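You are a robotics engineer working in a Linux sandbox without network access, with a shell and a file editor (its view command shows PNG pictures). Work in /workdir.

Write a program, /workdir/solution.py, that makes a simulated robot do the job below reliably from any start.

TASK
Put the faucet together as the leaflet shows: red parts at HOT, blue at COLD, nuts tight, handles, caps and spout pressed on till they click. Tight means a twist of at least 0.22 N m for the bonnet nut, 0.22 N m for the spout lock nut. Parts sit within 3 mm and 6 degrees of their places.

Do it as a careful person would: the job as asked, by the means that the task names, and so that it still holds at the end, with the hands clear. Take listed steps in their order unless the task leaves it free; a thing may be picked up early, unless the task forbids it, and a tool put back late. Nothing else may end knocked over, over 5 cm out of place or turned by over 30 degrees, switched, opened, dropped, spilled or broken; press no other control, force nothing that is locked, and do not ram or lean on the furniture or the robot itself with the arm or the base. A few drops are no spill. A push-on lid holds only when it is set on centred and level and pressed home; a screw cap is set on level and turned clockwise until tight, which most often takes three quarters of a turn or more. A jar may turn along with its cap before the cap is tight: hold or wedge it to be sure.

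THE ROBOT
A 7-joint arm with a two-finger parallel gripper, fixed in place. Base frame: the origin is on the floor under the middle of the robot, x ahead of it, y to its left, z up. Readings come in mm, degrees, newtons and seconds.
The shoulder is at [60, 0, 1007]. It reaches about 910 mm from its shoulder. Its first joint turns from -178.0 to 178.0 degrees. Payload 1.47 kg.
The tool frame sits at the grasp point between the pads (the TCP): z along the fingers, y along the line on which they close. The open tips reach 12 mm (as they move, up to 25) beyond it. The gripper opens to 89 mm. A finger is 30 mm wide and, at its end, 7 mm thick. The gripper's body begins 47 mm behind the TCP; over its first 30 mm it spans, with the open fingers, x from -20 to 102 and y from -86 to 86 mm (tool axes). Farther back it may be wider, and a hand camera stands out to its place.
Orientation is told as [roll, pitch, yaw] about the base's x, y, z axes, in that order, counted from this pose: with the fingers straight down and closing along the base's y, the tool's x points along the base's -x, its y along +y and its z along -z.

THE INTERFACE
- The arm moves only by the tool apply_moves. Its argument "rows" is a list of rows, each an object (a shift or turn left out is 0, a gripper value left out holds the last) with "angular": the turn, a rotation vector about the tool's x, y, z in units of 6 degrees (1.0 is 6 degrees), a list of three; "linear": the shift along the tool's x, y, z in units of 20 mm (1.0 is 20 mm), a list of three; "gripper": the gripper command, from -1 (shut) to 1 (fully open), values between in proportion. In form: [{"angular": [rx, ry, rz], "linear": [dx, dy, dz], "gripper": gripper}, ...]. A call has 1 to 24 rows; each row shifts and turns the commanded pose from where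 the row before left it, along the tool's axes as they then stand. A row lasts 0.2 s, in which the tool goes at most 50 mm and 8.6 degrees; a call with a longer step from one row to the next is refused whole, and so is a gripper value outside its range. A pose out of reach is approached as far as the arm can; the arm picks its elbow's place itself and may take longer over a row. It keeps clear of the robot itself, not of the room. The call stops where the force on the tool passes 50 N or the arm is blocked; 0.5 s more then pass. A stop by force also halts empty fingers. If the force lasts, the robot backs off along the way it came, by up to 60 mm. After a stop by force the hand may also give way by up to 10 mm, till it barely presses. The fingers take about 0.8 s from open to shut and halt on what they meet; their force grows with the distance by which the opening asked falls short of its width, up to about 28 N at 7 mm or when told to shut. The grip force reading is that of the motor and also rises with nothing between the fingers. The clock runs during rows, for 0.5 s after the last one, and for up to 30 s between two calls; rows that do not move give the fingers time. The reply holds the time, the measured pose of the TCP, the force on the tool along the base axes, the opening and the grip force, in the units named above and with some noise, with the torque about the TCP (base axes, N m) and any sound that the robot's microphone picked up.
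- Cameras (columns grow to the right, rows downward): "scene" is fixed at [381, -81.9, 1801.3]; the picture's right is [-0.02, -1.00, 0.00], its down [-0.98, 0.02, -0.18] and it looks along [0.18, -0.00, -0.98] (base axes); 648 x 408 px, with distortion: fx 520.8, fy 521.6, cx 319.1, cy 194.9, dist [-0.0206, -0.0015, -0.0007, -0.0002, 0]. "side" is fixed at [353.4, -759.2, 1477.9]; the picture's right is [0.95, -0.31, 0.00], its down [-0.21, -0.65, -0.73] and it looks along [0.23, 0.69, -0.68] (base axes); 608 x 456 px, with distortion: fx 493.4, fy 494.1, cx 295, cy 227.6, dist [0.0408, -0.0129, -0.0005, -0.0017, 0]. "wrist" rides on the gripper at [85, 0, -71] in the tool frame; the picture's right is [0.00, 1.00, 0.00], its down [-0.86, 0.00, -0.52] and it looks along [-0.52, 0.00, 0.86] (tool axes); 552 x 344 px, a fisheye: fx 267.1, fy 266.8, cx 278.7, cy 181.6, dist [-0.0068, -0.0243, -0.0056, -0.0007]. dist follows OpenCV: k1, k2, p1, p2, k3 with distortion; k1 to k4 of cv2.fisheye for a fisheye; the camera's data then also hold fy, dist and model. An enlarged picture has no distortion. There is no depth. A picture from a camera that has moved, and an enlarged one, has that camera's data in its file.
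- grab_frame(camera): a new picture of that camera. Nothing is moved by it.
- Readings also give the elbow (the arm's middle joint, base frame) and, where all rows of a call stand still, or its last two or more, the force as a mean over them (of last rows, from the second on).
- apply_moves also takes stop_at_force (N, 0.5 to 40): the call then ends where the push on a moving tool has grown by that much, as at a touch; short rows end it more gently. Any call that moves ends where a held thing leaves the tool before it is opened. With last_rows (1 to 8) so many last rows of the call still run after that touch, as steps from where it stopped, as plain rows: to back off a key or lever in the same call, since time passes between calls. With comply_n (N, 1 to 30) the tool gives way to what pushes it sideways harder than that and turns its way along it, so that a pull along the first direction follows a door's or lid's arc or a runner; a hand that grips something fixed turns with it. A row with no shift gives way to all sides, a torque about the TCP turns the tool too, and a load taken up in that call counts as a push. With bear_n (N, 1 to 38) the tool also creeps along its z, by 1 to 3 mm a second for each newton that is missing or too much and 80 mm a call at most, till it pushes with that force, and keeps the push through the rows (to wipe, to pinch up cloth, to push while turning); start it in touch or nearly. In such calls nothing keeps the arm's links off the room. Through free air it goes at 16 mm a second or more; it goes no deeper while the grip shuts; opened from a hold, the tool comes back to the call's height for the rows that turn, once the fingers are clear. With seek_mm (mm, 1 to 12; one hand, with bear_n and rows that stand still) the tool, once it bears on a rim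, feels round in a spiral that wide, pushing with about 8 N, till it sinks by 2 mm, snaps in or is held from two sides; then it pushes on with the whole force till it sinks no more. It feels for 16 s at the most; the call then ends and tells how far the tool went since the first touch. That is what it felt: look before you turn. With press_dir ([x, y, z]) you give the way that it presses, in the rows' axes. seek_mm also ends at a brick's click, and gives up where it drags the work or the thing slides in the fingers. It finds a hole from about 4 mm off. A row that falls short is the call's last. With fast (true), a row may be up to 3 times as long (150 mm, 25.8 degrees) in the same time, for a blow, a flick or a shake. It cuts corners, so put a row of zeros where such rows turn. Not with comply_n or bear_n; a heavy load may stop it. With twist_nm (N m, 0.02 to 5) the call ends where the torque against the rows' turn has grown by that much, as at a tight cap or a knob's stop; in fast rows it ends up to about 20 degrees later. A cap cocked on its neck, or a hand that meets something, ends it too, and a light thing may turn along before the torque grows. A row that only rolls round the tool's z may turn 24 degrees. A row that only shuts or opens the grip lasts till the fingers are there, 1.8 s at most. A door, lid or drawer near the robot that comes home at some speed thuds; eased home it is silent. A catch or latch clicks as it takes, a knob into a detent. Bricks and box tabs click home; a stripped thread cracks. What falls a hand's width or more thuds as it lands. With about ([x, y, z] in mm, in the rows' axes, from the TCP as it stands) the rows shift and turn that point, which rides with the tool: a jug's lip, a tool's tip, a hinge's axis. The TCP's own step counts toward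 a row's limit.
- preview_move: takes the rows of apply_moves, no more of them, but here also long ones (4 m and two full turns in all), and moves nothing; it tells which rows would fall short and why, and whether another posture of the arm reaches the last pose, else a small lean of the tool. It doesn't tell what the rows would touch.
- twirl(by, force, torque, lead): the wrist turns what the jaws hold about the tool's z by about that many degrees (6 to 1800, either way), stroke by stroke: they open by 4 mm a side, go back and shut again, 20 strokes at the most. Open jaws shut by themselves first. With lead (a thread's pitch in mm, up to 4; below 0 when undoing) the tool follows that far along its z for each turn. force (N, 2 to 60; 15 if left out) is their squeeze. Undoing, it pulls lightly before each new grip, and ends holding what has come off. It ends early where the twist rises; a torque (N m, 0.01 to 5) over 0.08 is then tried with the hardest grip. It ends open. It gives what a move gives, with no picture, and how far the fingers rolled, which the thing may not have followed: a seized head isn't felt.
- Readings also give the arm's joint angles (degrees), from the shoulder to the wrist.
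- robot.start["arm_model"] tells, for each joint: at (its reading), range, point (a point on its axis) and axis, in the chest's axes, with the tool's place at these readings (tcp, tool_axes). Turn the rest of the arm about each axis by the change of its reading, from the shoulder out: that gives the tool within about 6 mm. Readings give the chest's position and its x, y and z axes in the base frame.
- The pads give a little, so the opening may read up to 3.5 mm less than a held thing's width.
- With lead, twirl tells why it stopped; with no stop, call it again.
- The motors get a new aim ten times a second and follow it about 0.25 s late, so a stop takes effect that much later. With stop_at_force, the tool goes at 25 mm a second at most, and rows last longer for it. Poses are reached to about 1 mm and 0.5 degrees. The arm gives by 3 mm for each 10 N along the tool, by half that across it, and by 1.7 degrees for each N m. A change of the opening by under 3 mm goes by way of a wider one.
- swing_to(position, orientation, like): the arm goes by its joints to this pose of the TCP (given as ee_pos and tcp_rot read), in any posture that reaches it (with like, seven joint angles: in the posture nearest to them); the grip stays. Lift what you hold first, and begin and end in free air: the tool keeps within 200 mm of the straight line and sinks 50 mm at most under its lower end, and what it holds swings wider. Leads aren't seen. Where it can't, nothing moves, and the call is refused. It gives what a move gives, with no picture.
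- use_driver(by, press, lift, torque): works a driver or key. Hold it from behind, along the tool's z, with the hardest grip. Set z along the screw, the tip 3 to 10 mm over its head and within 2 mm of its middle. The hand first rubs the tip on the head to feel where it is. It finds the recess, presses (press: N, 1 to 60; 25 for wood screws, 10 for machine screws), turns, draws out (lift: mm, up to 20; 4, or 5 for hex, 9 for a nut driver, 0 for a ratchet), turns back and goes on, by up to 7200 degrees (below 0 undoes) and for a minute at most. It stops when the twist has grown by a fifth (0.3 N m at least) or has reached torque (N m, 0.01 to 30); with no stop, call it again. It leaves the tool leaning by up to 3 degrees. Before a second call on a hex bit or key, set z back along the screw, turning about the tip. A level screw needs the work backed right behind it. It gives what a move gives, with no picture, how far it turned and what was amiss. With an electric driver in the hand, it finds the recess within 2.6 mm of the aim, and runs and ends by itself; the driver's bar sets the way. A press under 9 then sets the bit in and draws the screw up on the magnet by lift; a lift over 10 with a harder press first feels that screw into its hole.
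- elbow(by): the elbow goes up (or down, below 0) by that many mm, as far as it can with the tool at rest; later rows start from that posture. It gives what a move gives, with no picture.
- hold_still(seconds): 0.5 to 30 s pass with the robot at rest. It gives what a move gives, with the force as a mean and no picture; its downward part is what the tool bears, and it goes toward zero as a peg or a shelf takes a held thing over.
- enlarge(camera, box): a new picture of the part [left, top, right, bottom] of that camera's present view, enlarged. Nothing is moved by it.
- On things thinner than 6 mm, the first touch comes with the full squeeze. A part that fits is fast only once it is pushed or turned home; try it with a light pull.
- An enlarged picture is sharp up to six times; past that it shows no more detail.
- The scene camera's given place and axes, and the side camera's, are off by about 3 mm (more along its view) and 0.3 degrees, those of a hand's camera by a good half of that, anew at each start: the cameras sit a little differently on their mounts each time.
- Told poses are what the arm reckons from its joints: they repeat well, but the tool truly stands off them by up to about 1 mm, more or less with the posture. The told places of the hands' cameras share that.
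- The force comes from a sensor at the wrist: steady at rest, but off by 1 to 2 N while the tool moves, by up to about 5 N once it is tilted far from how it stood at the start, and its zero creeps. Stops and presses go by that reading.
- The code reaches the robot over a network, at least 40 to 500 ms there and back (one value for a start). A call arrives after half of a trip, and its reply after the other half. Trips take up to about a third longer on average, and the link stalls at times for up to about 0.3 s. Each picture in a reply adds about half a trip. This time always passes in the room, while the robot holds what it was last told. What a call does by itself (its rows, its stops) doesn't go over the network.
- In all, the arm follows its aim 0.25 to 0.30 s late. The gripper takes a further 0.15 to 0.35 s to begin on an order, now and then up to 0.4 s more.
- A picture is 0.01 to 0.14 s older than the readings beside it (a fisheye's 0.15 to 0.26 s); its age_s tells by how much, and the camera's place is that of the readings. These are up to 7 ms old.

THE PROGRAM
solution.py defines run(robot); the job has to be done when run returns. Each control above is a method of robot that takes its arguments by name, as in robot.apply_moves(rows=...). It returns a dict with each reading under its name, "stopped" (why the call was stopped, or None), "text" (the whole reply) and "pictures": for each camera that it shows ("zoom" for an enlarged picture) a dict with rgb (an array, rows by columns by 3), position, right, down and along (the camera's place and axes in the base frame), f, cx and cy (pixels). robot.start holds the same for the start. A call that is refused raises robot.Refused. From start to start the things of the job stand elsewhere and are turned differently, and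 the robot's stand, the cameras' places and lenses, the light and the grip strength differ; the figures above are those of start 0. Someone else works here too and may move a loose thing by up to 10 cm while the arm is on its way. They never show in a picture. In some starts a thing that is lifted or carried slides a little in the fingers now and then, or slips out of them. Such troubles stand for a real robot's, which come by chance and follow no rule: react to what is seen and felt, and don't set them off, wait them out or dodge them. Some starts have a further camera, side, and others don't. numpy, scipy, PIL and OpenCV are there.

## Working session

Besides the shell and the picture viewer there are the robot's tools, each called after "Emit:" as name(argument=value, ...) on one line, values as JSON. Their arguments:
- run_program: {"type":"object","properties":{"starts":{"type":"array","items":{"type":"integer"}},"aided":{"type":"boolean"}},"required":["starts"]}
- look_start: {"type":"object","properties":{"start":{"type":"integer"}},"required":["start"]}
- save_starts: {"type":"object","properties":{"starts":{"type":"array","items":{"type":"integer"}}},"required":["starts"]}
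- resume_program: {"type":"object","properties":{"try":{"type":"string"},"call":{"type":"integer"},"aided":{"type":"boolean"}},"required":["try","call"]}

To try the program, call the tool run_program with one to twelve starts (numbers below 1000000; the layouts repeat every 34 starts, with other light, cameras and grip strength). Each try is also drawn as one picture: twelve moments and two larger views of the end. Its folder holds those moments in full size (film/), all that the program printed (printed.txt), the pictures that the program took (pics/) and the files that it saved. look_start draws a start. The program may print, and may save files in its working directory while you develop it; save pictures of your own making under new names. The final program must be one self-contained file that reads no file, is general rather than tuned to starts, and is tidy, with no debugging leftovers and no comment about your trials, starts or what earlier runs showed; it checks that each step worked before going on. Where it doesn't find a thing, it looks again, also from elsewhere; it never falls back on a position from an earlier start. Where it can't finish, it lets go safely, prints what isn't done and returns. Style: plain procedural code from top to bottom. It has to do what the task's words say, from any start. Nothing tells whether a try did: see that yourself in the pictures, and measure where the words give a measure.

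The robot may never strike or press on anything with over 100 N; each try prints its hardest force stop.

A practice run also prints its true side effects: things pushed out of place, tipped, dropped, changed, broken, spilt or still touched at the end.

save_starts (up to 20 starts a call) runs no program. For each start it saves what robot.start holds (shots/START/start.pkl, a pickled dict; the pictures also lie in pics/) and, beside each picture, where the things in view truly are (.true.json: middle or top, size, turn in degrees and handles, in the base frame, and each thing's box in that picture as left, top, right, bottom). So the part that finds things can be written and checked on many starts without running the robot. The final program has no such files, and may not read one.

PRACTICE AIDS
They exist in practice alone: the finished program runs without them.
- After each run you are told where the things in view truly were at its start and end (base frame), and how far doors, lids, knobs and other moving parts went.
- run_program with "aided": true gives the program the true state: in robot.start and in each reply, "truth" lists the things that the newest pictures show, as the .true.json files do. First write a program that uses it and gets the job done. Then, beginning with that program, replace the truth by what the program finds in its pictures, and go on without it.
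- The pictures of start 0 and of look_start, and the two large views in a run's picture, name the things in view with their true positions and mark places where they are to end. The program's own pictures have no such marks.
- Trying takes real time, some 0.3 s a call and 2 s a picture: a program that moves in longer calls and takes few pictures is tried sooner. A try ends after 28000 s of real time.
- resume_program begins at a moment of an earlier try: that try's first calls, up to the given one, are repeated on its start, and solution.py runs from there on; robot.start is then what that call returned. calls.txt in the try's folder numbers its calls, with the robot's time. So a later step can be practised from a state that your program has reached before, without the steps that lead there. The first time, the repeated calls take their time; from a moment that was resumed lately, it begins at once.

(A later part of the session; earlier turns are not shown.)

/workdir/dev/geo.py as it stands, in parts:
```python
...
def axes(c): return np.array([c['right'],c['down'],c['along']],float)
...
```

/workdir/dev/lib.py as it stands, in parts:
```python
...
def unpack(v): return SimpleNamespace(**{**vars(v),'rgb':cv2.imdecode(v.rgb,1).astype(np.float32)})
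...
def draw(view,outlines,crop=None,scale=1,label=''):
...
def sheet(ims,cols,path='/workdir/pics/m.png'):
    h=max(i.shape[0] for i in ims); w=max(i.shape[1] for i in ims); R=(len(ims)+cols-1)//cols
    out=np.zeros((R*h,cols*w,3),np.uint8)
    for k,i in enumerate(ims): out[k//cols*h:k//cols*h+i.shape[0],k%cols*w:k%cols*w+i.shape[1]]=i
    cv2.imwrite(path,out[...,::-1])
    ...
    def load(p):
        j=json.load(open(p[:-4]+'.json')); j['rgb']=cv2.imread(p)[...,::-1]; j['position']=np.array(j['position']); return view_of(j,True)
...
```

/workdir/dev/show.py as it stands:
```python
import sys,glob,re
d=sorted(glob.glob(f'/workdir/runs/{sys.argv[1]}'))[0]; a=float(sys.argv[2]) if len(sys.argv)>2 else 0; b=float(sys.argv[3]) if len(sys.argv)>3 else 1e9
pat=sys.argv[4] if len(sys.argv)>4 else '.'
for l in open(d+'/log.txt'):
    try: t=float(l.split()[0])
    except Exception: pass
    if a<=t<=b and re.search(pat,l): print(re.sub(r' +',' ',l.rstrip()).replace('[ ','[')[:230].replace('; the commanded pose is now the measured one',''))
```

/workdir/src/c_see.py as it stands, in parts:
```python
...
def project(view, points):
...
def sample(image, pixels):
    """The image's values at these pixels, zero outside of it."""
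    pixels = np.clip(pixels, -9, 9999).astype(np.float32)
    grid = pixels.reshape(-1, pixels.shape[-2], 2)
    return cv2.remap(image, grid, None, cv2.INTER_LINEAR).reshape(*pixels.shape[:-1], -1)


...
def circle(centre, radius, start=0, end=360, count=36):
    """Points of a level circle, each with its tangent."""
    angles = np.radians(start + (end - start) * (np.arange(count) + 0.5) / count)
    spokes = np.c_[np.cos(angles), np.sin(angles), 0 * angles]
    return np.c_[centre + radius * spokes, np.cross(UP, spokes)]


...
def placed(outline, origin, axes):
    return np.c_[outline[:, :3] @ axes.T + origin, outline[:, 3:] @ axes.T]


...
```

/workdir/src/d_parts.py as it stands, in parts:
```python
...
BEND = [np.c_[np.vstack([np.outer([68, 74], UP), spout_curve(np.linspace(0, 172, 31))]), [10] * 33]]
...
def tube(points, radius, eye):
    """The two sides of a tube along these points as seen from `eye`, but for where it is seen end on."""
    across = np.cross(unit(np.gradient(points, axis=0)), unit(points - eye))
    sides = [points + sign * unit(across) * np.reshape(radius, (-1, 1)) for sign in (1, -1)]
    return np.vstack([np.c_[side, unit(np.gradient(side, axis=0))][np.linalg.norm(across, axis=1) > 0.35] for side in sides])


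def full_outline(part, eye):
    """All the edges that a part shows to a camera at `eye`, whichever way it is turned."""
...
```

```bash
cd /workdir; cat src/f_handle.py; cat dev/hooks.py dev/lib.py
```

```text
# ---------------------------------------------------------------- taking and setting down

def held_part():
    """The held part where it is now."""
    return moved(S.held, S.tcp, S.axes)


def picture_of(*parts, margin=12):
    return zoom(np.vstack([around(ball[:3], margin + ball[3]) for part in parts for ball in balls_of(part)]))


def search_near(part, view, outline, span):
    """The part shifted on its level to where its outline matches a picture best."""
    shifts = level_grid(*[np.arange(-span, span + 0.1, 1.0)] * 2, 0).reshape(-1, 3)
    scores = match(view, edge_field(view, part.foot, 0.8), outline, shifts) - np.linalg.norm(shifts, axis=1) / 200
    shift = shifts[scores.argmax()]
    return moved(part, shift, np.eye(3)), placed(outline, shift, np.eye(3))


def look_closely(part):
    """Measures anew where a loose part is."""
    screens, top = solids([part], over=part.ground + 5), top_of(part)
    if in_sight(S.tcp + S.axes @ S.lens.eye, circle(top, 6, count=8)[:, :3], screens).mean() < 0.7:
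        look_at(top, 200, screens=screens)
    view = picture_of(part, margin=16)
    on_peg = part.kind == "spout" and at_home(part)
    outline = np.vstack(stand_outlines(part, view.eye)) if on_peg else outline_of(part, view.eye)
    outline = outline[in_sight(view.eye, outline[:, :3], screens) & past_fingers(view.eye, outline[:, :3])]
    part.sure = False
    if len(outline) < 15:
        raise Trouble(f"the {part.kind} is hidden")
    seen, outline = search_near(part, view, outline, 5)
    seen, share = refine(seen, [(view, outline)], reaches=(1.5, 0.8), pivot=middle_of(seen))
    if share < (0.4 if part.fallen else 0.55):
        raise Trouble(f"the {part.kind} is not where it was")
    part.foot, part.axes, part.sure = seen.foot, seen.axes, True


def check_hold():
    if abs(S.opening - S.width) > 4:
        raise Trouble(f"the {S.held.kind} is not in the fingers")


def take(part, grasp):
    """Closes the fingers on a loose part."""
    travel(shifted(grasp.pose, grasp.lane), grasp.opening)
    look_closely(part)
    pose = grasp_pose(part, grasp)
    hover = shifted(pose, grasp.lane)
    if np.linalg.norm(hover[:3] - S.tcp) > 12:
        travel(hover, grasp.opening)
    S.way_out, part.sure = [hover], False
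    if not (follow([hover, shifted(pose, 4 * unit(grasp.lane))], 5, 0, stop_at_force=5)
            and follow([pose], 3, 0, stop_at_force=5)) and np.linalg.norm(pose[:3] - S.tcp) > 2:
        raise Trouble(f"something is in the way of the {part.kind}")
    if np.linalg.norm(pose[:3] - S.tcp) > 0.6:
        nudge(0.8 * (pose[:3] - S.tcp))
    pose, S.no_load = S.pose, S.force
    set_grip(0)
    S.held, S.width, S.next_lean = in_hand(part, pose), grasp.width, grasp.next_lean
    S.held.foot[1] = np.median(S.off_centre)
    S.loose = [other for other in S.loose if other is not part]
    check_hold()


def ease(height, force):
    """Moves the held part's foot up or down to a height in short steps that give way to a sideways push."""
    for _ in range(22):
        push, left = S.force - S.no_load, height - held_part().foot[2]
        binds = np.hypot(*push[:2]) > 2
        if abs(left) < 1.5 or (abs(push[2]) > force and not binds) or S.clicked:
            break
        nudge(np.r_[np.clip(0.22 * push[:2], -1.5, 1.5), 0 if binds and abs(push[2]) > 5 else np.clip(left, -3, 3)])
        check_hold()


def lift(lane):
    """Lifts the part just taken as far along its lane as its neighbours ask for."""
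    balls, things = np.vstack([hand_balls(S.width), balls_of(S.held)]), solids()
    poses = [shifted(S.pose, share * lane) for share in np.linspace(0.2, 1, 9)]
    S.clicked = False
    if S.held.kind == "spout" and not S.held.fallen:
        ease(held_part().foot[2] + 20, 14)
    pose = next((pose for pose in poses if pose[2] > clear_height(pose, balls, things, 8)), poses[-1])
    if not follow([pose], 5, 0, stop_at_force=12):
        check_hold()
        raise Trouble(f"the {S.held.kind} could not be lifted")
    S.way_out = []


def let_go(rise):
    """Opens the fingers and takes them up and away; gives the part that they held."""
    part = held_part()
    away = -S.axes[:, 2] if part.fallen and part.kind not in LOOKS else UP
    set_grip(max(S.width, S.opening, 2 * KINDS[part.kind].radius * part.fallen) + 8)
    part.ground = underside(part)
    S.loose.append(part)
    S.held, S.way_out = None, []
    follow([shifted(S.pose, rise * away)], 12)
    return part


def measure_hold(view):
    """Measures how the held part sits in the fingers, in which it may have slid or tilted."""
    part, pads = held_part(), S.tcp + (tip_reach(S.width) - (KINDS[S.held.kind].rise or 16)) * S.axes[:, 2]

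    def showing(guess):
        outline = outline_of(guess, view.eye, held=True)
        return outline[past_fingers(view.eye, outline[:, :3])]

    def fitted(guess):
        return refine(guess, [(view, showing(guess))], (1.5, 1.5, 1, 0.5, 2, 0), (2.5, 1), S.axes, pads)

    seen, share = fitted(part)
    if share < 0.8:
        field, notch = edge_field(view, pads, 0.8), min(150 / np.linalg.norm(part.foot - pads), 4)
        guesses = [nudged(part, -slide * UP, tilt * S.axes[:, 1], pads)
                   for slide in range(-8, 23, 2) for tilt in np.arange(-36, 36.1, notch)]
        guesses = [guess for guess in guesses if len(showing(guess)) > 15]
        guesses.sort(key=lambda guess: -match(view, field, showing(guess), np.zeros((1, 3)))[0])
        other = max(map(fitted, guesses[:5]), key=lambda found: found[1])
        if other[1] > max(share + 0.15, 0.75 if part.kind == "spout" else 0.65):
            seen, share = other
    if share > (0.6 if part.kind == "spout" and not part.fallen else 0.45):
        S.held = moved(seen, -S.axes.T @ S.tcp, S.axes.T)
        S.off_centre.append(S.held.foot[1])
    if part.kind in LOOKS and (share <= 0.45 or seen.axes[2, 2] < 0.978):
        raise Trouble(f"the {part.kind} has shifted in the fingers")


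def measure_mate(step, view):
    """Where the thing is that the held part goes on."""
    if step.mate:
        mate = make_part(step.mate, [*step.place, DECK])
        outline = outline_of(mate, view.eye)
        screens = np.float32(solids_of(held_part()))
        outline = outline[in_sight(view.eye, outline[:, :3], screens) & past_fingers(view.eye, outline[:, :3])]
        if len(outline) > 15:
            seen, share = refine(mate, [(view, outline)], (2, 2, 0, 0, 0, 0), (2.5, 1.5, 0.8))
            if share > 0.6 and np.linalg.norm(seen.foot - mate.foot) < 4:
                return seen.foot[:2]
    return np.array(step.place)


def settle(pose):
    """Comes down the last bit to a pose in small steps, which take out the miss that is left."""
    follow([np.r_[pose[:2], S.pose[2], pose[3:]], shifted(pose, 3 * UP)], 5, 0, stop_at_force=5)
    for height in (1.5, 0.7, 0):
        miss = pose[:2] - S.tcp[:2]
        if np.hypot(*miss) < 0.3:
            break
        follow([np.r_[S.tcp[:2] + 0.8 * miss, pose[2] + height, pose[3:]]], rest=0)


def lower(height, force, pace=3, beyond=5):
    """Lowers the held part's foot to beyond a height, or until it meets that force; gives how high over it it ends."""
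    follow([shifted(S.pose, (height - beyond - held_part().foot[2]) * UP)], pace, 0, stop_at_force=force)
    check_hold()
    return held_part().foot[2] - height


def feel_for_seat():
    note(S.robot.apply_moves(rows=[{}] * 4, bear_n=9, seek_mm=4, press_dir=(-S.axes[2]).tolist()))
    follow([shifted(S.pose, 3 * UP)])


def press_home(step):
    """Lowers the held part onto its seat, and presses it till it clicks if it should; True if it is home."""
    S.clicked, beyond = False, 14 if step.clicks else 5
    gap = lower(step.seat, 4, 3, beyond)
    if gap > max(8, step.entry - step.seat - 8):
        return False
    for effort in (lambda: lower(step.seat, 11, 1, beyond), lambda: ease(step.seat - beyond + 1, 12), feel_for_seat,
                   lambda: lower(step.seat, 16, 1, beyond)):
        if gap > 1 - beyond and not (S.clicked if step.clicks else gap < 2):
            effort()
            gap = lower(step.seat, 3, 1, beyond)
    return S.clicked if step.clicks else gap < 2.5


def lookout(step, over):
    """A pose behind the one over a step's seat, from which the camera sees both the held part and its mate."""
    balls = np.vstack([hand_balls(S.width), balls_of(S.held)])
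    pose = shifted(over, about("z", over[3]) @ [-KINDS[step.kind].radius - 6, 0, 0])
    return pose if step.kind in LOOKS and reachable(pose) and room(pose, balls, solids()) > 6 else over


def put_on(step):
    """Carries the held part to its seat and puts it on; where it does not go in, tries a little to each side."""
    seat, rise = seat_of(step)
    heading = seat_heading(S.held, S.width, seat, rise, S.pose[3] - outward(S.pose))
    if heading is None:
        raise Trouble(f"no room to put the {step.kind} on")
    for aside in np.array([(0, 0), (0, 0), (-1, 0), (1, 0), (0, 1), (0, -1), (-2, 0), (2, 0)]):
        travel(lookout(step, holding_pose(S.held, seat + rise * UP, heading)))
        check_hold()
        S.way_out = []
        view = zoom(np.vstack([around(ball[:3], 12) for ball in balls_of(held_part())] + [around(np.r_[step.place, step.top], 18)]))
        measure_hold(view)
        place = measure_mate(step, view) + about("z", heading)[:2, :2] @ (aside * [3 if step.kind == "spout" else 1.3, 1.3])
        S.way_out = [holding_pose(S.held, np.r_[place, step.seat + rise], heading)]
        follow([np.r_[S.pose[:2], S.way_out[0][2:]], *S.way_out], 12, 0)
        settle(holding_pose(S.held, np.r_[place, step.entry + 1.5], heading))
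        if press_home(step):
            return
        follow(S.way_out, 5, stop_at_force=12)
    raise Trouble(f"the {step.kind} did not go on")


def tighten(step, nut):
    """Screws a nut that rests on its thread down until it is tight."""
    nut = make_part(step.kind, [*nut.foot[:2], step.tight + 3])
    way = SimpleNamespace(turn=outward(nut.foot), lean=0, side=0, width=KINDS[step.kind].width, low=KINDS[step.kind].low)
    while not reachable(grasp_pose(nut, way), 5):
        way.lean += 0.5
    pose = grasp_pose(nut, way)
    travel(shifted(pose, about("z", pose[3]) @ [-8, 0, 36]), way.width + 14)
    follow([shifted(pose, 20 * UP), pose], 5, 0, stop_at_force=8)
    stopped = None
    for _ in range(6):
        if stopped is None and np.linalg.norm(pose[:3] - S.tcp) < 7:
            nudge((pose[2] - S.tcp[2]) * UP)
            stopped = note(S.robot.twirl(by=900, force=30, torque=0.33, lead=1.5))["stopped"]
    set_grip(way.width + 18)
    nudge(about("z", pose[3]) @ [-8, 0, 36], stop_at_force=12)
    if "rose to the torque" not in str(stopped):
        raise Trouble(f"the {step.kind} did not get tight")


def seen_on_mate(step, heights):
    """The step's part, if it is seen from where the hand is to sit on its mate at one of these heights."""
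    options = [make_part(step.kind, np.r_[step.place, height], colour=step.colour) for height in heights]
    view, screens = picture_of(options[0], options[-1]), solids(S.loose, over=min(heights) + 33)
    field = edge_field(view, options[0].foot, 0.8)
    part = max(options, key=lambda option: fit_score(option, view, field))
    outline = outline_of(part, view.eye)
    outline = outline[past_fingers(view.eye, outline[:, :3]) & in_sight(view.eye, outline[:, :3], screens)]
    if len(outline) < 15:
        return None
    part, outline = search_near(part, view, outline, 4 if step.kind == "rod" else 0)
    part, share = refine(part, [(view, outline)], (0.6, 0.6, 3, 0, 0, 5 if KINDS[step.kind].period else 0))
    return part if share > 0.55 else None


def look_on_mate(step):
    """The step's part if it sits on its mate at any height, looked for from several sides."""
    S.loose.append(make_part(step.kind, np.r_[step.place, step.end + 8]))
    try:
        for turn in (60, -60, 0):
            look_at(np.r_[step.place, step.end + KINDS[step.kind].drums[-1][2] * 0.8], 220, turn, 30)
            part = seen_on_mate(step, np.arange(step.end, step.entry + 3, 2.0))
            if part:
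                return part
    finally:
        S.loose.pop()
    return None


def is_on_mate(step, part):
    return part.kind == step.kind and part.foot[2] > step.end - 6 and np.hypot(*(part.foot[:2] - step.place)) < 6


def is_home(step, part):
    return part is not None and abs(part.foot[2] - step.end) < 3


def free_spots(part):
    """Places on the table with much room about them, the handier ones first."""
    spots = level_grid(np.arange(-205, -95, 10.0), np.arange(-270, 271, 10.0), TABLE).reshape(-1, 3)
    free = sideways(*spots[:, :2].T, solids()).min(axis=1) - (KINDS[part.kind].size if part.fallen else KINDS[part.kind].radius)
    order = np.argsort(np.linalg.norm(spots - part.foot, axis=1) / 40 - np.minimum(free, 35) + abs(spots[:, 0] + 150) / 12)
    return spots[order[free[order] > -15]]


def set_down():
    """Sets the held part down on a free spot of the table: upright, or if it has fallen over in the lean chosen for it."""
    lean = np.clip(upright_lean(S.held), -40, 62) if S.next_lean is None else S.next_lean
    balls, things = np.vstack([hand_balls(max(S.width, 2 * KINDS[S.held.kind].radius) + 8), balls_of(S.held)]), solids()
    liked = (S.pose[3] - outward(S.pose)) * (-1 if S.held.fallen and abs(lean - S.pose[4]) < 3 else 1)
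    sides = (90, -90, 70, -70, 110, -110) if S.held.fallen else range(-120, 121, 30)
    for place, side in product(free_spots(held_part())[:90], sorted(sides, key=lambda side: abs(side - liked))):
        part = moved(S.held, 0, hand_axes(outward(place) + side, lean))
        pose = make_pose(place - [*middle_of(part)[:2], min(underside(part), -hand_depth(lean, S.width) * S.held.fallen)], outward(place) + side, lean)
        if lane_is_free(pose, 60 * UP, balls, things, 6) and can_travel(shifted(pose, 22 * UP), S.opening, pose):
            travel(shifted(pose, 22 * UP))
            check_hold()
            follow([shifted(pose, -(0.5 if S.held.fallen else 4) * UP)], 3, 0, stop_at_force=3)
            part = let_go(66)
            part.ground, part.sure = TABLE, False
            return part
    raise Trouble("no free spot on the table")


def look_anew(part):
    """Finds out how a part has come to rest that was just set down."""
    seen = identify(part, [(part.kind, part.colour)])
    if seen is None:
        raise Trouble(f"the {part.kind} is not where it was set down")
    S.loose = [other for other in S.loose if other is not part] + [seen]
    return seen


def fetch(step, chosen):
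    """Takes a part for a step, or the chosen one; by way of a free spot if it has fallen over or cannot be held well."""
    for _ in range(6):
        right_posture()
        options = [part for part in S.loose if (part.kind, part.colour) == (step.kind, step.colour)]
        options = [chosen] if chosen else sorted(options, key=lambda part: np.linalg.norm(part.foot[:2] - step.place))
        if not options:
            raise Trouble(f"the {step.kind} was not found")
        for aim, part in product((step, None), options):
            grasp = choose_grasp(part, aim)
            if grasp:
                break
        else:
            break
        take(part, grasp)
        lift(grasp.lane)
        if aim:
            return
        chosen = look_anew(set_down())
    raise Trouble(f"there is no room to take the {step.kind}")


def install(step):
    """Does a step of the leaflet, going on from wherever its part is."""
    part = next((part for part in S.loose if is_on_mate(step, part)), None)
    if not S.held and not (part and (step.tight or (is_home(step, part) and (S.secured or not step.clicks)))):
        fetch(step, part)
    if S.held:
        put_on(step)
        S.secured = True
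        part = let_go(45)
    if step.tight:
        tighten(step, part)
    if not (is_home(step, step.kind != "spout" and seen_on_mate(step, [step.end]) or look_on_mate(step))):
        raise Trouble(f"the {step.kind} is not seen in its place")
    S.loose = [other for other in S.loose if other is not part]
    S.fitted.append(make_part(step.kind, np.r_[step.place, step.end], colour=step.colour))


def back_off():
    """Gets the hand into free air after a step went wrong, and empty unless it holds the rod or the spout."""
    note(S.robot.hold_still(seconds=1.0))
    if S.held and abs(S.opening - S.width) < 4:
        if S.way_out:
            follow(S.way_out, 5, stop_at_force=12)
        S.way_out = []
        if S.held.kind not in LOOKS and S.next_lean is None:
            return
        set_down()
    else:
        set_grip(max(S.opening, 20) + 6)
        follow(S.way_out or [np.r_[S.pose[:2], max(S.pose[2], TABLE + 100), S.pose[3:]]], 8, stop_at_force=15)
    S.held, S.way_out = None, []
    right_posture()


def take_stock(step):
    """Finds the step's part on its mate if it has stayed there, or else all the loose parts anew."""
    if S.held:
        return
    S.loose = [part for part in S.loose if not is_on_mate(step, part)]
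    part = look_on_mate(step) if (step.kind, step.colour) in missing() else None
    if part:
        S.loose.append(part)
    else:
        survey()
import time as _time, pickle as _pickle, traceback as _tb
np.set_printoptions(suppress=True, linewidth=220, precision=1)
_L = SimpleNamespace(f=None, t0=_time.time(), n=0, fits=[], depth=0, calls=0)
def _log(*a):
    if _L.f is None: _L.f = open('log.txt', 'w')
    print(f"{S.reply['clock']:6.0f}" if hasattr(S,'reply') else '', ' '*_L.depth, *a, file=_L.f, flush=True)
def _wrap(name, before=None, after=None):
    if name not in globals(): return
    f = globals()[name]
    def g(*a, **k):
        memo = before(*a, **k) if before else None
        try: r = f(*a, **k)
        except Exception as e:
            if not getattr(e, 'logged', 0): _log('!!', name, type(e).__name__, e, '| pose', S.pose, 'open', S.opening); e.logged = 1
            raise
        if after: after(r, memo, *a, **k)
        return r
    globals()[name] = g
def _extra(r):
    keys = ['clock','ee_pos','tcp_rot','ft_force','mean force','ft_torque','opening','finger_force','joint angles','chest','elbow','joints allow','stops so far']
    return [l[:150] for l in r['text'].split('\n') if not any(l.startswith(k) for k in keys)]
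def _note(r, m, reply):
    _L.calls += 1
    if reply is getattr(_L, 'last', None): return
    _L.last = reply
    e = [x for x in _extra(reply) if 'changed by as much as was asked' not in x]
    if e: _log('   ~', e, 'F', S.frame.T @ reply['ft_force'], 'open', S.opening, 'pose', S.pose)
_wrap('note', after=_note)
def _refine(r, m, part, pairs, *a, **k):
    import inspect
    who = inspect.stack()[2].function
    if who in ('spot', 'spot_fallen', 'identify', 'still_there'): return
    seen, share = r
    ax = k.get('axes', a[2] if len(a) > 2 else np.eye(3))
    rot = Rotation.from_matrix(seen.axes @ part.axes.T).as_rotvec(degrees=True) @ ax
    view, outline = pairs[0]
    _L.n += 1
    _log('   fit', _L.n, who, part.kind, 'at', seen.foot, 'd', (seen.foot - part.foot) @ ax, 'rot', rot, 'share %.2f' % share, 'n', len(outline))
    _save(view, placed(placed(outline, -part.foot @ part.axes, part.axes.T), seen.foot, seen.axes))
    _L.fits.append(dict(n=_L.n, who=who, part=part, seen=seen, share=share, view=_pack(view), tcp=S.tcp, axes=S.axes, opening=S.opening))
def _pack(v): return SimpleNamespace(**{**vars(v), 'rgb': cv2.imencode('.png', np.clip(v.rgb + .5, 0, 255).astype(np.uint8))[1]})
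def _save(view, own):
    im = np.clip(view.rgb, 0, 255).astype(np.uint8).copy()
    for u in project(view, own[:, :3]):
        if np.abs(u).max() < 4000: cv2.circle(im, (int(round(u[0]*8)), int(round(u[1]*8))), 10, (0, 255, 0), -1, cv2.LINE_AA, 3)
    cv2.imwrite(f'fit{_L.n:03d}.jpg', im[..., ::-1])
def _tilt(p): return round(float(np.degrees(np.arccos(np.clip(p.axes[2, 2], -1, 1)))))
def _desc(p): return p and f"{p.colour or ''} {p.kind} mid {middle_of(p)} tilt {_tilt(p)} facing {facing(p):.0f} under {underside(p):.1f} score {p.score:.2f}"
_L.zooms = []
_wrap('zoom', after=lambda r, m, *a: _L.zooms.append(r) or _L.zooms.__delitem__(slice(0, -3)))
def _ident(r, t, find, wanted):
    _L.n += 1
    _log(' identify', _L.n, _desc(find), '->', _desc(r), '%.0fs' % (_time.time() - t))
    _save(_L.zooms[1], full_outline(r or find, _L.zooms[1].eye))
    _L.fits.append(dict(n=_L.n, who='identify', part=find, seen=r, wanted=wanted, view=_pack(_L.zooms[1]), views=[_pack(v) for v in _L.zooms], screens=solids([find], over=find.ground + 5)))
_wrap('identify', before=lambda *a: _time.time(), after=_ident)
_wrap('take_in', before=lambda finds, t, p: t or _log(' finds', [(f.kind, middle_of(f).round().astype(int).tolist(), _tilt(f), round(float(f.score), 2)) for f in sorted(finds, key=lambda f: -f.score) if (f.kind, f.colour) in missing()][:9], 'missing', missing(), 'real', round(_time.time() - _L.t0)))
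_wrap('set_down', after=lambda r, m: _log(' set down', _desc(r), 'pose', S.pose, 'j', S.reply['joint angles']))
_wrap('refine', after=_refine)
_wrap('install', before=lambda step, *a: _log('== STEP', step.title, 'real', round(_time.time() - _L.t0), 'calls', _L.calls))
_wrap('survey', after=lambda r, m, *a, **k: _log('survey', [(p.kind, p.foot.round().astype(int).tolist(), round(float(getattr(p, 'score', 0)), 2)) for p in S.loose], 'missing', missing()))
_wrap('take', before=lambda p, g: _log(' pick', p.kind, p.foot, 'pose', g.pose, 'side', g.side, 'slack', round(g.opening - g.width), *([_desc(p), 'depth', g.depth, 'hold', (g.width, g.height, g.offset), 'next', g.next_lean] if p.fallen else [])),
      after=lambda r, m, p, g: _log(' picked open', S.opening, 'grip', S.reply['finger_force'], 'held', S.held.foot, 'j', S.reply['joint angles']))
_wrap('ease', after=lambda r, m, h, f: _log('  ease left %.1f' % (h - held_part().foot[2]), 'push', S.force - S.no_load))
_wrap('settle', after=lambda r, m, pose: _log('  settle miss', S.pose - pose, 'pose', pose))
_wrap('lower', after=lambda r, m, h, f, *a: _log('  lower', f, 'gap %.1f' % r, 'F', S.frame.T @ S.reply['ft_force'], 'xy', held_part().foot[:2], 'click' if S.clicked else ''))
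_wrap('measure_deck', after=lambda r, m: _log('deck', S.origin, round(bearing(S.frame[:, 0]), 1), 'shoulder', S.shoulder, 'mount', S.mount.round(2).tolist()))
_wrap('swing', before=lambda p: _log('swing from', S.reply['joint angles']), after=lambda r, m, p: _log('swung', r, S.reply['joint angles']))
_run = run
def run(robot):
    try: _run(robot)
    except Exception as e:
        _log('CRASH', _tb.format_exc()[-900:]); print('CRASH', repr(e))
    _log('END real', round(_time.time() - _L.t0), 'calls', _L.calls, 'fitted', len(S.fitted))
    _pickle.dump(dict(fits=_L.fits, origin=S.origin, frame=S.frame), open('fits.pkl', 'wb'))
import sys,glob,pickle
sys.path.insert(0,'/workdir/dev')
exec(''.join(open(f).read()+'\n' for f in sorted(glob.glob('/workdir/src/*.py'))))
np.set_printoptions(suppress=True, linewidth=200, precision=2)
def unpack(v): return SimpleNamespace(**{**vars(v),'rgb':cv2.imdecode(v.rgb,1).astype(np.float32)})
def load_fits(run):
    d=pickle.load(open(sorted(glob.glob(f'/workdir/runs/{run}'))[0]+'/fits.pkl','rb'))
    for f in d['fits']: f['view']=unpack(f['view'])
    return {f['n']:f for f in d['fits']}
def draw(view,outlines,crop=None,scale=1,label=''):
    im=np.clip(view.rgb,0,255).astype(np.uint8); o=np.zeros(2)
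    if crop is not None:
        crop=[int(max(c,0)) for c in crop]; im=im[crop[1]:crop[3],crop[0]:crop[2]]; o=np.array(crop[:2])
    im=cv2.resize(im,None,fx=scale,fy=scale,interpolation=cv2.INTER_CUBIC if scale>1 else cv2.INTER_AREA)
    for ol,c in zip(outlines,[(0,255,0),(255,0,255),(0,255,255),(255,255,0)]*20):
        for u in (project(view,ol[:,:3])-o+.5)*scale-.5:
            if np.abs(u).max()<4000: cv2.circle(im,(int(round(u[0]*8)),int(round(u[1]*8))),9,c,-1,cv2.LINE_AA,3)
    cv2.putText(im,label,(2,12),0,0.42,(0,255,0),1,cv2.LINE_AA)
    return im
def sheet(ims,cols,path='/workdir/pics/m.png'):
    h=max(i.shape[0] for i in ims); w=max(i.shape[1] for i in ims); R=(len(ims)+cols-1)//cols
    out=np.zeros((R*h,cols*w,3),np.uint8)
    for k,i in enumerate(ims): out[k//cols*h:k//cols*h+i.shape[0],k%cols*w:k%cols*w+i.shape[1]]=i
    cv2.imwrite(path,out[...,::-1])
import json,re,os
def run_views(run,first=3,count=5):
    d=sorted(glob.glob(f'/workdir/runs/{run}'))[0]; f=pickle.load(open(d+'/fits.pkl','rb'))
    S.origin,S.frame,S.mount,S.balance,S.axes=f['origin'],f['frame'],np.zeros(6),np.ones(3),np.eye(3)
    S.loose,S.fitted,S.stands,S.rack_holes=[],[],[],np.zeros((0,3))
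    def load(p):
        j=json.load(open(p[:-4]+'.json')); j['rgb']=cv2.imread(p)[...,::-1]; j['position']=np.array(j['position']); return view_of(j,True)
    ps=sorted(glob.glob(d+'/pics/*zoom.png')); v=load(ps[0])
    white=np.median(sample(v.rgb,project(v,deck_top())),axis=0); S.balance=white.mean()/white
    return [load(p) for p in ps[first:first+count]]
```

```bash
cd /workdir; cat > /tmp/h1.py <<'E'
exec(open('dev/lib.py').read())
H=pickle.load(open('dev/held.pkl','rb'))
print(len(H), H[0].keys())
for i,h in enumerate(H):
    if h['part'].kind in ('rod','spout') and (i<58 or i>100):
        lean=np.degrees(np.arcsin(h['axes'][2,0]))
        print(i,h.get('run'),h['n'],h['part'].kind,'lean %.0f'%lean,'share %.2f'%h['share'],'open',h['opening'],'foot',h['part'].foot, 'd',(h['seen'].foot-h['part'].foot))
E
python3 /tmp/h1.py | cut -c1-170
```

```text
113 dict_keys(['n', 'who', 'part', 'seen', 'share', 'view', 'tcp', 'axes', 'opening', 'run'])
0 031_start34 61 rod lean 12 share 0.89 open 14.3 foot [ 38.67   0.46 812.91] d [-0.23 -0.23  0.61]
1 031_start34 65 spout lean 24 share 0.90 open 20.7 foot [  2.46   0.35 871.83] d [ 0.4   0.13 -0.02]
2 031_start39 65 rod lean 12 share 0.93 open 14.9 foot [ 37.32  -0.5  811.89] d [-0.47  0.94  0.88]
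3 031_start39 69 spout lean 30 share 0.85 open 20.8 foot [ -0.14   0.28 872.74] d [ 0.11  0.41 -0.12]
4 031_start40 68 rod lean 0 share 0.93 open 14.8 foot [ 38.6    0.94 810.7 ] d [0.45 0.52 0.44]
5 031_start40 72 spout lean 30 share 0.59 open 20.7 foot [ -1.65   0.19 872.46] d [-1.98  0.22 -0.16]
6 031_start40 77 spout lean 24 share 0.88 open 20.7 foot [  0.17  -0.28 872.1 ] d [-1.25  0.15  0.33]
7 031_start40 78 spout lean 25 share 0.85 open 20.7 foot [ -0.01   0.43 872.09] d [-1.08  0.35  0.51]
8 031_start40 79 spout lean 26 share 0.87 open 20.7 foot [  0.49   0.94 872.25] d [-1.5  -0.08  0.36]
9 031_start40 80 spout lean 27 share 0.83 open 20.7 foot [  0.47   0.06 871.84] d [-2.06 -0.    0.28]
10 031_start40 81 spout lean 28 share 0.82 open 20.7 foot [ -0.79   0.41 872.14] d [ 0.4  -0.19  0.43]
11 031_start40 82 spout lean 28 share 0.85 open 20.7 foot [ -0.09   0.64 871.61] d [0.02 0.32 0.42]
12 031_start40 83 spout lean 28 share 0.82 open 20.7 foot [  0.12   0.13 872.16] d [ 0.88 -0.06  0.47]
13 031_start40 84 spout lean 27 share 0.85 open 20.7 foot [ -0.08  -0.27 873.19] d [0.16 0.21 0.43]
14 031_start40 85 spout lean 27 share 0.82 open 20.7 foot [ -1.    -0.22 871.32] d [-0.43 -0.45  0.33]
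15 031_start40 86 spout lean 28 share 0.85 open 20.7 foot [  0.51   0.23 871.81] d [-1.15  0.16  0.13]
16 031_start40 87 spout lean 28 share 0.85 open 20.7 foot [  0.3   -0.05 871.54] d [-0.48 -0.18  0.31]
17 031_start40 88 spout lean 29 share 0.77 open 20.7 foot [  0.77  -0.68 872.63] d [-1.16  0.22  0.18]
18 031_start40 93 spout lean 29 share 0.83 open 20.7 foot [ -0.02   0.36 873.24] d [ 0.92 -0.    0.32]
19 031_start40 94 spout lean 29 share 0.82 open 20.7 foot [ -0.31  -0.04 871.76] d [-0.23  0.08  0.19]
20 031_start40 95 spout lean 29 share 0.83 open 20.7 foot [ -0.05  -0.02 872.07] d [ 1.23 -0.28  0.33]
21 031_start40 96 spout lean 28 share 0.90 open 20.7 foot [ -0.18  -0.   872.62] d [-0.54  0.15  0.17]
22 031_start40 97 spout lean 28 share 0.87 open 20.7 foot [  0.42  -0.07 871.49] d [-0.34  0.02  0.29]
23 031_start43 65 rod lean 12 share 0.96 open 14.8 foot [ 38.18  -0.53 812.62] d [-0.01 -0.48  0.67]
24 031_start43 69 spout lean 42 share 0.45 open 20.9 foot [ -0.09   0.48 872.5 ] d [-1.56  0.1  -0.33]
25 031_start44 58 rod lean -0 share 0.92 open 14.7 foot [ 37.97   0.48 810.1 ] d [-0.31  0.96  0.32]
26 031_start44 62 spout lean 23 share 0.88 open 20.9 foot [ -0.42  -0.3  872.22] d [0.22 0.22 0.14]
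27 031_start45 58 rod lean 0 share 0.93 open 14.4 foot [ 38.57   0.26 812.  ] d [-0.51  0.23  0.24]
28 031_start45 62 spout lean 24 share 0.88 open 20.7 foot [  0.01  -0.34 872.33] d [-0.24 -0.16 -0.1 ]
29 031_start46 54 rod lean 12 share 0.93 open 14.8 foot [ 39.18  -0.26 813.21] d [0.84 0.59 1.32]
30 031_start46 58 spout lean 30 share 0.53 open 20.8 foot [ -0.3   -0.36 870.47] d [-0.9   0.2   0.36]
31 031_start46 63 spout lean 31 share 0.61 open 20.8 foot [ -0.1    0.94 871.47] d [-0.23 -0.21  0.42]
32 031_start46 68 spout lean 33 share 0.40 open 20.8 foot [  1.46   0.45 872.26] d [ 0.38 -0.02  0.38]
33 031_start46 73 spout lean 33 share 0.49 open 20.8 foot [  0.25   0.74 872.15] d [-0.29 -0.23  0.29]
34 031_start46 78 spout lean 35 share 0.32 open 20.8 foot [  1.16   0.82 872.39] d [ 0.3   1.56 -0.01]
35 031_start46 83 spout lean 35 share 0.30 open 20.8 foot [ -0.48   0.51 871.69] d [ 0.51  1.27 -0.02]
36 031_start46 88 spout lean 34 share 0.42 open 20.8 foot [ -0.65  -0.22 872.41] d [-0.6   1.67 -0.03]
37 031_start46 93 spout lean 35 share 0.32 open 20.8 foot [  0.3    0.15 872.79] d [0.98 1.4  0.05]
38 031_start46 98 spout lean 35 share 0.37 open 20.8 foot [ -0.2   -0.34 872.09] d [-1.    1.56 -0.22]
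39 031_start47 57 rod lean -0 share 0.95 open 14.4 foot [ 37.23  -0.83 811.7 ] d [-0.44  0.06  0.03]
40 031_start47 61 spout lean 24 share 0.85 open 20.9 foot [  0.1    0.23 871.5 ] d [ 0.34 -0.    0.15]
41 033_start35 72 rod lean 12 share 0.96 open 14.7 foot [ 36.78   0.28 813.01] d [0.35 0.42 0.47]
42 033_start35 76 spout lean 42 share 0.54 open 20.8 foot [  2.23  -0.39 872.25] d [-1.38 -0.19 -0.33]
43 033_start37 110 rod lean -0 share 0.56 open 15.2 foot [ 38.     0.26 811.8 ] d [ 0.45 -0.55  0.03]
44 033_start37 116 rod lean -2 share 0.55 open 15.2 foot [ 38.61   0.03 812.54] d [0.71 0.38 0.34]
45 033_start37 123 rod lean 3 share 0.66 open 15.2 foot [ 38.5    0.89 811.86] d [-0.16 -0.07 -0.2 ]
46 033_start37 130 rod lean 3 share 0.76 open 15.2 foot [ 38.21   0.16 812.27] d [-0.21 -0.21  0.08]
47 033_start37 137 rod lean 3 share 0.68 open 15.2 foot [ 38.24  -0.16 812.27] d [-0.68  0.15  0.03]
48 033_start37 144 rod lean 3 share 0.69 open 15.2 foot [ 36.85  -0.29 812.39] d [ 0.69 -1.   -0.05]
49 033_start37 151 rod lean 3 share 0.67 open 14.7 foot [ 37.31   0.   812.52] d [ 0.7   0.18 -0.15]
50 033_start37 158 rod lean 2 share 0.61 open 14.7 foot [ 37.41   0.11 812.46] d [0.7  0.66 0.02]
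51 033_start37 164 rod lean -1 share 0.63 open 14.7 foot [ 37.64   0.87 811.9 ] d [ 1.08 -0.08 -0.28]
52 033_start37 171 rod lean -1 share 0.55 open 14.7 foot [ 37.6   -0.87 812.23] d [ 0.57 -0.11 -0.46]
53 033_start37 177 rod lean -5 share 0.37 open 14.4 foot [ 37.17   0.7  814.69] d [-0.16  1.04 -0.5 ]
54 033_start37 184 rod lean 5 share 0.49 open 14.1 foot [ 37.46   0.1  812.38] d [ 0.44 -0.2   0.17]
55 033_start37 193 spout lean 24 share 0.43 open 20.8 foot [ -0.61   0.07 871.34] d [-0.4   0.21 -0.05]
56 033_start37 199 spout lean 24 share 0.47 open 20.8 foot [  0.02  -0.74 872.28] d [0.3  0.23 0.07]
57 033_start37 205 spout lean 25 share 0.48 open 20.8 foot [ -0.06   0.13 871.12] d [ 0.5   0.06 -0.  ]
101 033_start37 430 spout lean 54 share 0.70 open 20.8 foot [  0.14  -0.13 871.83] d [ 0.22 -0.27 -0.12]
102 033_start37 436 spout lean 54 share 0.70 open 20.8 foot [ -0.2    0.32 871.81] d [-0.23  0.06  0.01]
103 033_start37 442 spout lean 54 share 0.75 open 20.8 foot [  54.5  -249.44  785.17] d [ 0.31 -0.08 -0.05]
104 033_start40 83 rod lean 0 share 0.92 open 14.8 foot [ 36.8   -0.01 812.7 ] d [0.18 0.33 0.62]
105 033_start40 87 spout lean 30 share 0.88 open 20.7 foot [ -0.09  -0.12 871.24] d [ 1.01 -0.66  0.13]
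106 033_start40 88 spout lean 29 share 0.78 open 20.7 foot [ -0.36  -0.05 872.02] d [0.88 0.11 0.15]
107 033_start40 94 spout lean 29 share 0.80 open 20.7 foot [ -0.12   0.53 871.81] d [0.22 0.24 0.08]
108 033_start40 95 spout lean 29 share 0.80 open 20.7 foot [ -0.2    0.   872.14] d [ 0.35 -0.31  0.07]
109 033_start40 96 spout lean 29 share 0.85 open 20.7 foot [ -0.82   0.19 872.72] d [0.63 0.36 0.1 ]
110 033_start40 97 spout lean 29 share 0.85 open 20.7 foot [  0.93   0.57 872.04] d [ 0.82 -0.02  0.2 ]
111 033_start40 98 spout lean 28 share 0.82 open 20.7 foot [  0.04   0.14 872.41] d [-0.06  0.07 -0.01]
112 033_start46 72 rod lean 12 share 0.53 open 14.8 foot [ 38.91   0.54 811.51] d [ 1.93 -1.64  0.13]
```

```bash
cd /workdir; python3 dev/show.py 033_start40 0 99999 '.' | awk '/STEP spout/{f=1} f' | cut -c1-210 | head -70; cat > /tmp/h2.py <<'E'
exec(open('dev/lib.py').read())
H=pickle.load(open('dev/held.pkl','rb'))
ims=[]
for i in (0,4,43,112):
    h=H[i]; v=unpack(h['view']); 
    ims.append(draw(v,[full_outline(h['part'],v.eye)],scale=420/max(v.rgb.shape[:2]),label=str(i)))
sheet(ims,4)
E
python3 /tmp/h2.py
```

```text
 1128 == STEP spout on the middle post real 1250 calls 327
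 1128 pick spout [54.6 -250.2 748. ] pose [33.8 -249.8 870.7 -0.4 30. ] side 0 slack 14
 1131 fit 86 look_closely spout at [54.1 -250. 748. ] d [0.5 0.3 0. ] rot [0. 0. 0.4] share 0.93 n 76
 1138 picked open 20.7 grip 27.8 held [-42.6 0.3 117.2] j [-9.1, 55.1, 20.3, 62.1, 6.1, 43.0, -48.8]
 1148 ease left 0.5 push [-0.3 -0.1 -2.6]
 1160 fit 87 fitted spout at [0.9 -0.8 871.4] d [0.9 0.7 0.4] rot [-0. 0.3 -0. ] share 0.88 n 40
 1166 settle miss [-0.1 0. -0.3 -0.1 0.2] pose [-21.6 1. 982.4 -0.2 29.5]
 1167 lower 4 gap 28.0 F [-1. 0. -2.1] xy [0.3 -0.7]
 1171 fit 88 fitted spout at [0.5 0.1 872.2] d [0.8 -0.1 0.3] rot [0. 0.3 0. ] share 0.78 n 40
 1171 fit 89 fitted spout at [13.7 -0.9 866.9] d [0.7 0.8 0.3] rot [-0.1 0.2 0. ] share 0.77 n 60
 1171 fit 90 fitted spout at [13.6 -0.8 868.8] d [0.6 0.6 0.3] rot [-0.1 0.1 0. ] share 0.77 n 60
 1171 fit 91 fitted spout at [13.5 -0.5 864.8] d [0.5 0.4 0.3] rot [0.1 -0. -0. ] share 0.75 n 60
 1171 fit 92 fitted spout at [13.4 -0.7 870.7] d [0.4 0.6 0.3] rot [-0.1 -0. -0. ] share 0.75 n 60
 1171 fit 93 fitted spout at [13.8 -0.6 863. ] d [0.9 0.5 0.3] rot [0. 0.2 -0. ] share 0.73 n 60
 1178 settle miss [-0.4 0.8 -0.6 -0.1 -0.2] pose [-21.7 0.9 982.4 -0.2 29.1]
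 1180 lower 4 gap 27.8 F [-0.9 -0.1 -2.4] xy [-0.3 0.2]
 1183 fit 94 fitted spout at [0.1 0.8 871.9] d [0.2 -0.2 0. ] rot [0. 0.1 0. ] share 0.80 n 40
 1187 settle miss [-0. 0.2 1.9 -0.1 0.2] pose [-24.7 0.7 982.3 -0.2 29. ]
 1189 lower 4 gap 26.3 F [-0.5 0.4 -2.5] xy [-2. 0.3]
 1192 fit 95 fitted spout at [0.2 -0.3 872.2] d [0.3 0.3 0.1] rot [-0. 0.2 0. ] share 0.80 n 40
 1198 settle miss [0.1 0.3 0.7 -0.1 -0. ] pose [-18.7 1. 982.3 -0.2 28.8]
 1199 lower 4 gap 28.3 F [-1. 0. -1.7] xy [3.3 -0.3]
 1203 fit 96 fitted spout at [-0.2 0.5 872.8] d [0.6 -0.4 0.2] rot [0.1 0.3 0. ] share 0.85 n 40
 1209 settle miss [-0.4 -0. -0.2 -0.2 -0.1] pose [-21.7 1.9 982.4 -0.2 28.5]
 1210 lower 4 gap 28.1 F [-0.4 -0.1 -1.8] xy [0.4 1.3]
 1214 fit 97 fitted spout at [1.7 0.6 872.2] d [0.8 0. 0.2] rot [0. 0.4 0. ] share 0.85 n 40
 1220 settle miss [-0.1 0.4 0. -0.2 0. ] pose [-21.7 -0.7 982.3 -0.2 28.2]
 1222 lower 4 gap 28.3 F [-1.3 0. -1.7] xy [-0. -1.]
 1225 fit 98 fitted spout at [-0. 0.2 872.4] d [-0.1 -0.1 -0. ] rot [0. 0. -0.] share 0.82 n 40
 1230 settle miss [0.2 -0.2 0.2 -0.1 0.1] pose [-27.6 0.6 982.3 -0.2 28.2]
 1233 lower 4 gap 8.9 F [0.8 -0.2 -4.1] xy [-6.2 0.4]
 1236 lower 11 gap 7.4 F [2.4 -0. -1.8] xy [-5.1 -0.2]
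 1238 lower 3 gap 7.3 F [2.7 -0.1 -2.2] xy [-5.1 -0.3]
 1248 ~ ['heard: snap'] F [4.8 0.7 11.6] open 20.7 pose [-22.6 0.8 948.9 -0.3 29.5]
 1248 ease left -11.6 push [5.5 0.6 11.5]
 1249 lower 3 gap -1.4 F [4.7 -0.2 -2.1] xy [3.9 0. ] click
 1256 fit 99 seen_on_mate spout at [-0.4 -0.6 826.4] d [-0.4 -0.6 -1.6] rot [0. 0. -1.] share 0.64 n 134
 1260 END real 1388 calls 406 fitted 17
```

View /workdir/pics/m.png

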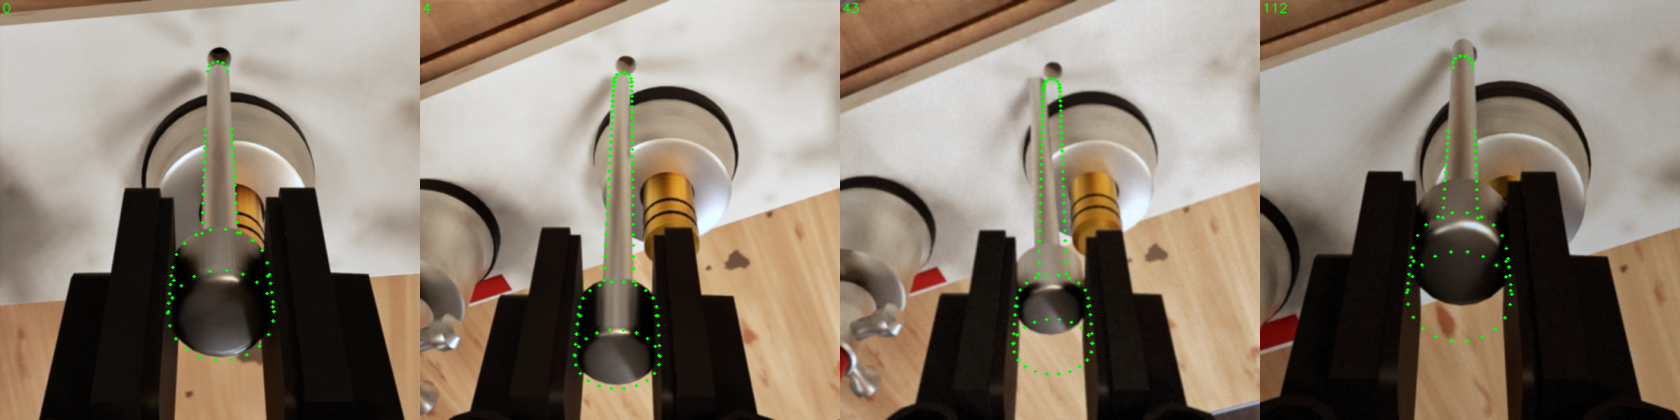

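```bash
cd /workdir; python3 dev/show.py 033_start37 0 99999 '.' | awk '/STEP spout/{f=1} f' | grep -v 'fitted spout' | cut -c1-170 | head -14; cat > /tmp/h2.py <<'E'
exec(open('dev/lib.py').read())
H=pickle.load(open('dev/held.pkl','rb'))
ims=[];ims2=[]
for i in (1,3,105,55,42):
    h=H[i]; v=unpack(h['view']); p=h['part']
    c=project(v,p.foot+p.axes@[0,0,61]); s=v.focus[0]/((p.foot+[0,0,61]-v.eye)@v.axes[2])
    crop=[c[0]-24*s,c[1]-30*s,c[0]+24*s,c[1]+26*s]
    print(i,(v.eye-p.foot)@p.axes,v.rgb.shape,s)
    ims.append(draw(v,[],crop,scale=330/(48*s),label=str(i)))
    ims2.append(draw(v,[placed(circle([0,0,61],14),p.foot,p.axes),placed(circle([0,0,0],14),p.foot,p.axes),placed(tube(BEND[0][:,:3],10,(v.eye-p.foot)@p.axes),p.foot,p.axes)],crop,scale=330/(48*s),label=str(i)))
sheet(ims+ims2,5)
E
python3 /tmp/h2.py
```

```text
 1309 == STEP spout on the middle post real 1495 calls 490
 1309 pick spout [54.2 -250.5 748. ] pose [37.7 -249.5 867.9 -0.8 24. ] side 0 slack 14
 1312 fit 192 look_closely spout at [53. -250.1 748. ] d [-0.1 0.4 0. ] rot [0. 0. 0.4] share 1.00 n 76
 1317 picked open 20.8 grip 25.7 held [-34.1 0.8 116.7] j [-3.7, 49.5, 16.2, 69.3, 4.4, 43.6, -42.2]
 1325 ease left -0.6 push [-0.8 0.1 -2.6]
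 1342 settle miss [-0.1 -0.5 0.5 0. 0.1] pose [-16.7 0.7 979.9 0.2 24.2]
 1345 lower 4 gap 5.4 F [0.8 -2. -3.5] xy [-0.6 -1.8]
 1348 lower 11 gap 0.9 F [1.7 -2.6 -2. ] xy [0.4 -2. ]
 1350 lower 3 gap 0.9 F [2.3 -3.9 -1.7] xy [-0.4 -1.2]
 1376 ease left -3.1 push [-1. -1.4 4. ]
 1377 lower 3 gap -11.9 F [1.4 -2.3 -1.6] xy [-10.9 -6. ]
 1386 ~ ['the tool went since the first touch: [3.6, -1.7, -11.6]', 'stopped in row 4: it sank and bears again, or is held from two sides'] F [1.7 -2.8 -2.1] open 20.8 po
 1396 lower 3 gap -14.0 F [1.1 -1.2 -2.9] xy [-5.8 -12.2]
 1406 settle miss [-0.3 0.1 0.7 0.3 -0.3] pose [-16.7 0.7 979.9 0.2 24.2]
1 [ 30.9    0.61 215.41] (552, 552, 3) 4.5882470589631055
3 [ 16.76  -1.22 223.39] (552, 552, 3) 4.6042182833897956
105 [ 17.8   -2.48 227.27] (552, 552, 3) 4.242240532425396
55 [ 31.38   0.04 222.37] (552, 552, 3) 4.172799330696049
42 [-12.21  -0.98 238.19] (552, 552, 3) 4.213923115182084
```

View /workdir/pics/m.png

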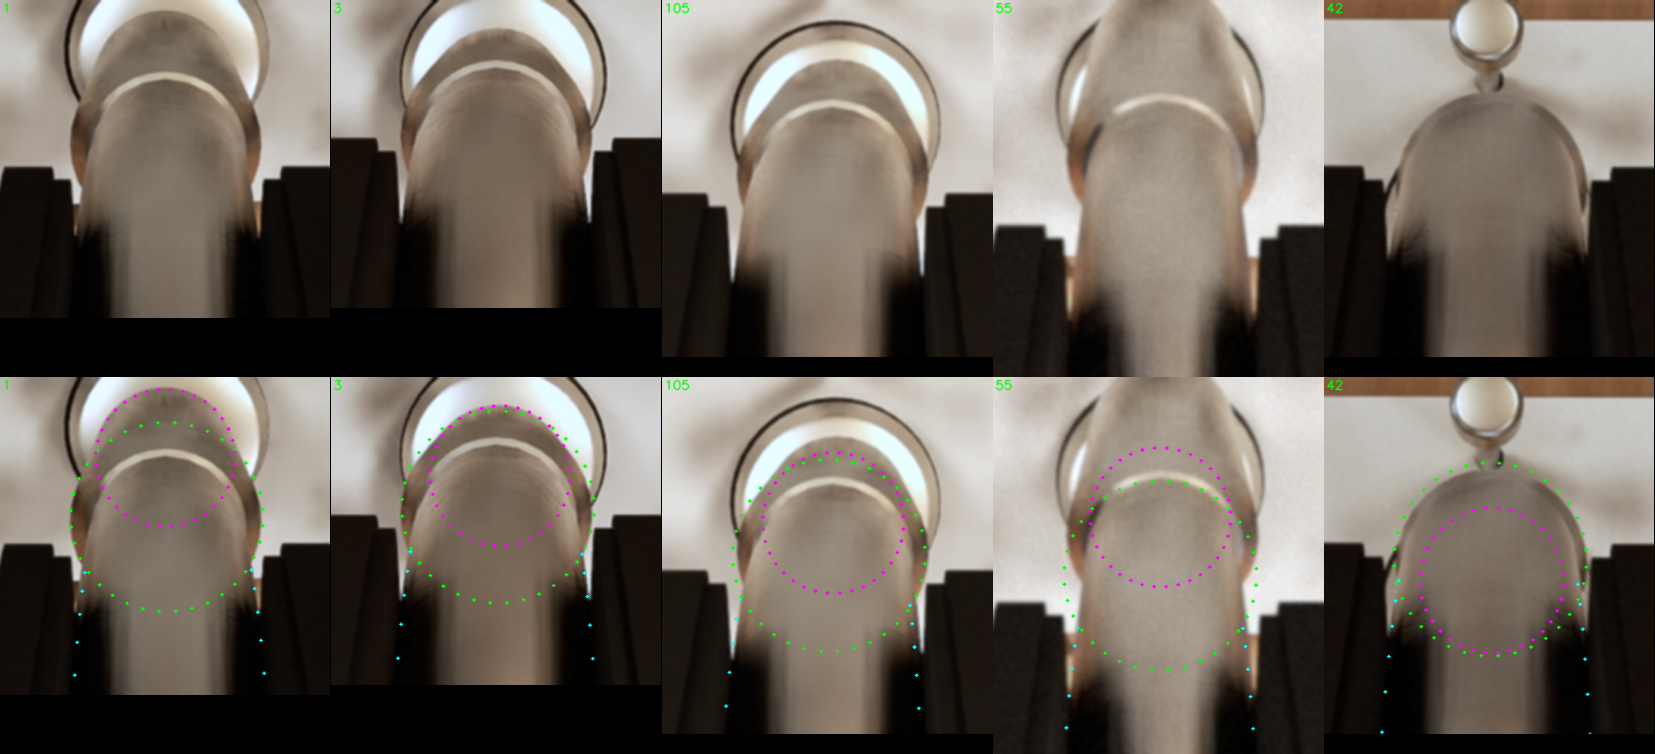

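```bash
cd /workdir; cat > /tmp/h3.py <<'E'
exec(open('dev/lib.py').read())
H=pickle.load(open('dev/held.pkl','rb'))
ims=[]
for i in (1,26,28,40,3,24,42):
    h=H[i]; v=unpack(h['view']); p=h['part']
    a=np.radians(np.arange(-130,131,1.0)); r=np.arange(22,6,-0.06)
    pts=np.stack([np.outer(r,np.cos(a)),np.outer(r,np.sin(a)),np.full((len(r),len(a)),61.)],-1)@p.axes.T+p.foot
    im=np.clip(sample(v.rgb,project(v,pts))*1.25,0,255).astype(np.uint8).copy()
    for rr in (10,12,14,16): im[int((22-rr)/0.06),::8]=(0,255,0)
    cv2.putText(im,'%d %s'%(i,((v.eye-p.foot)@p.axes).round()),(2,12),0,0.42,(0,255,0),1)
    ims.append(im)
sheet(ims,4)
E
python3 /tmp/h3.py
```

```text
(no output)
```

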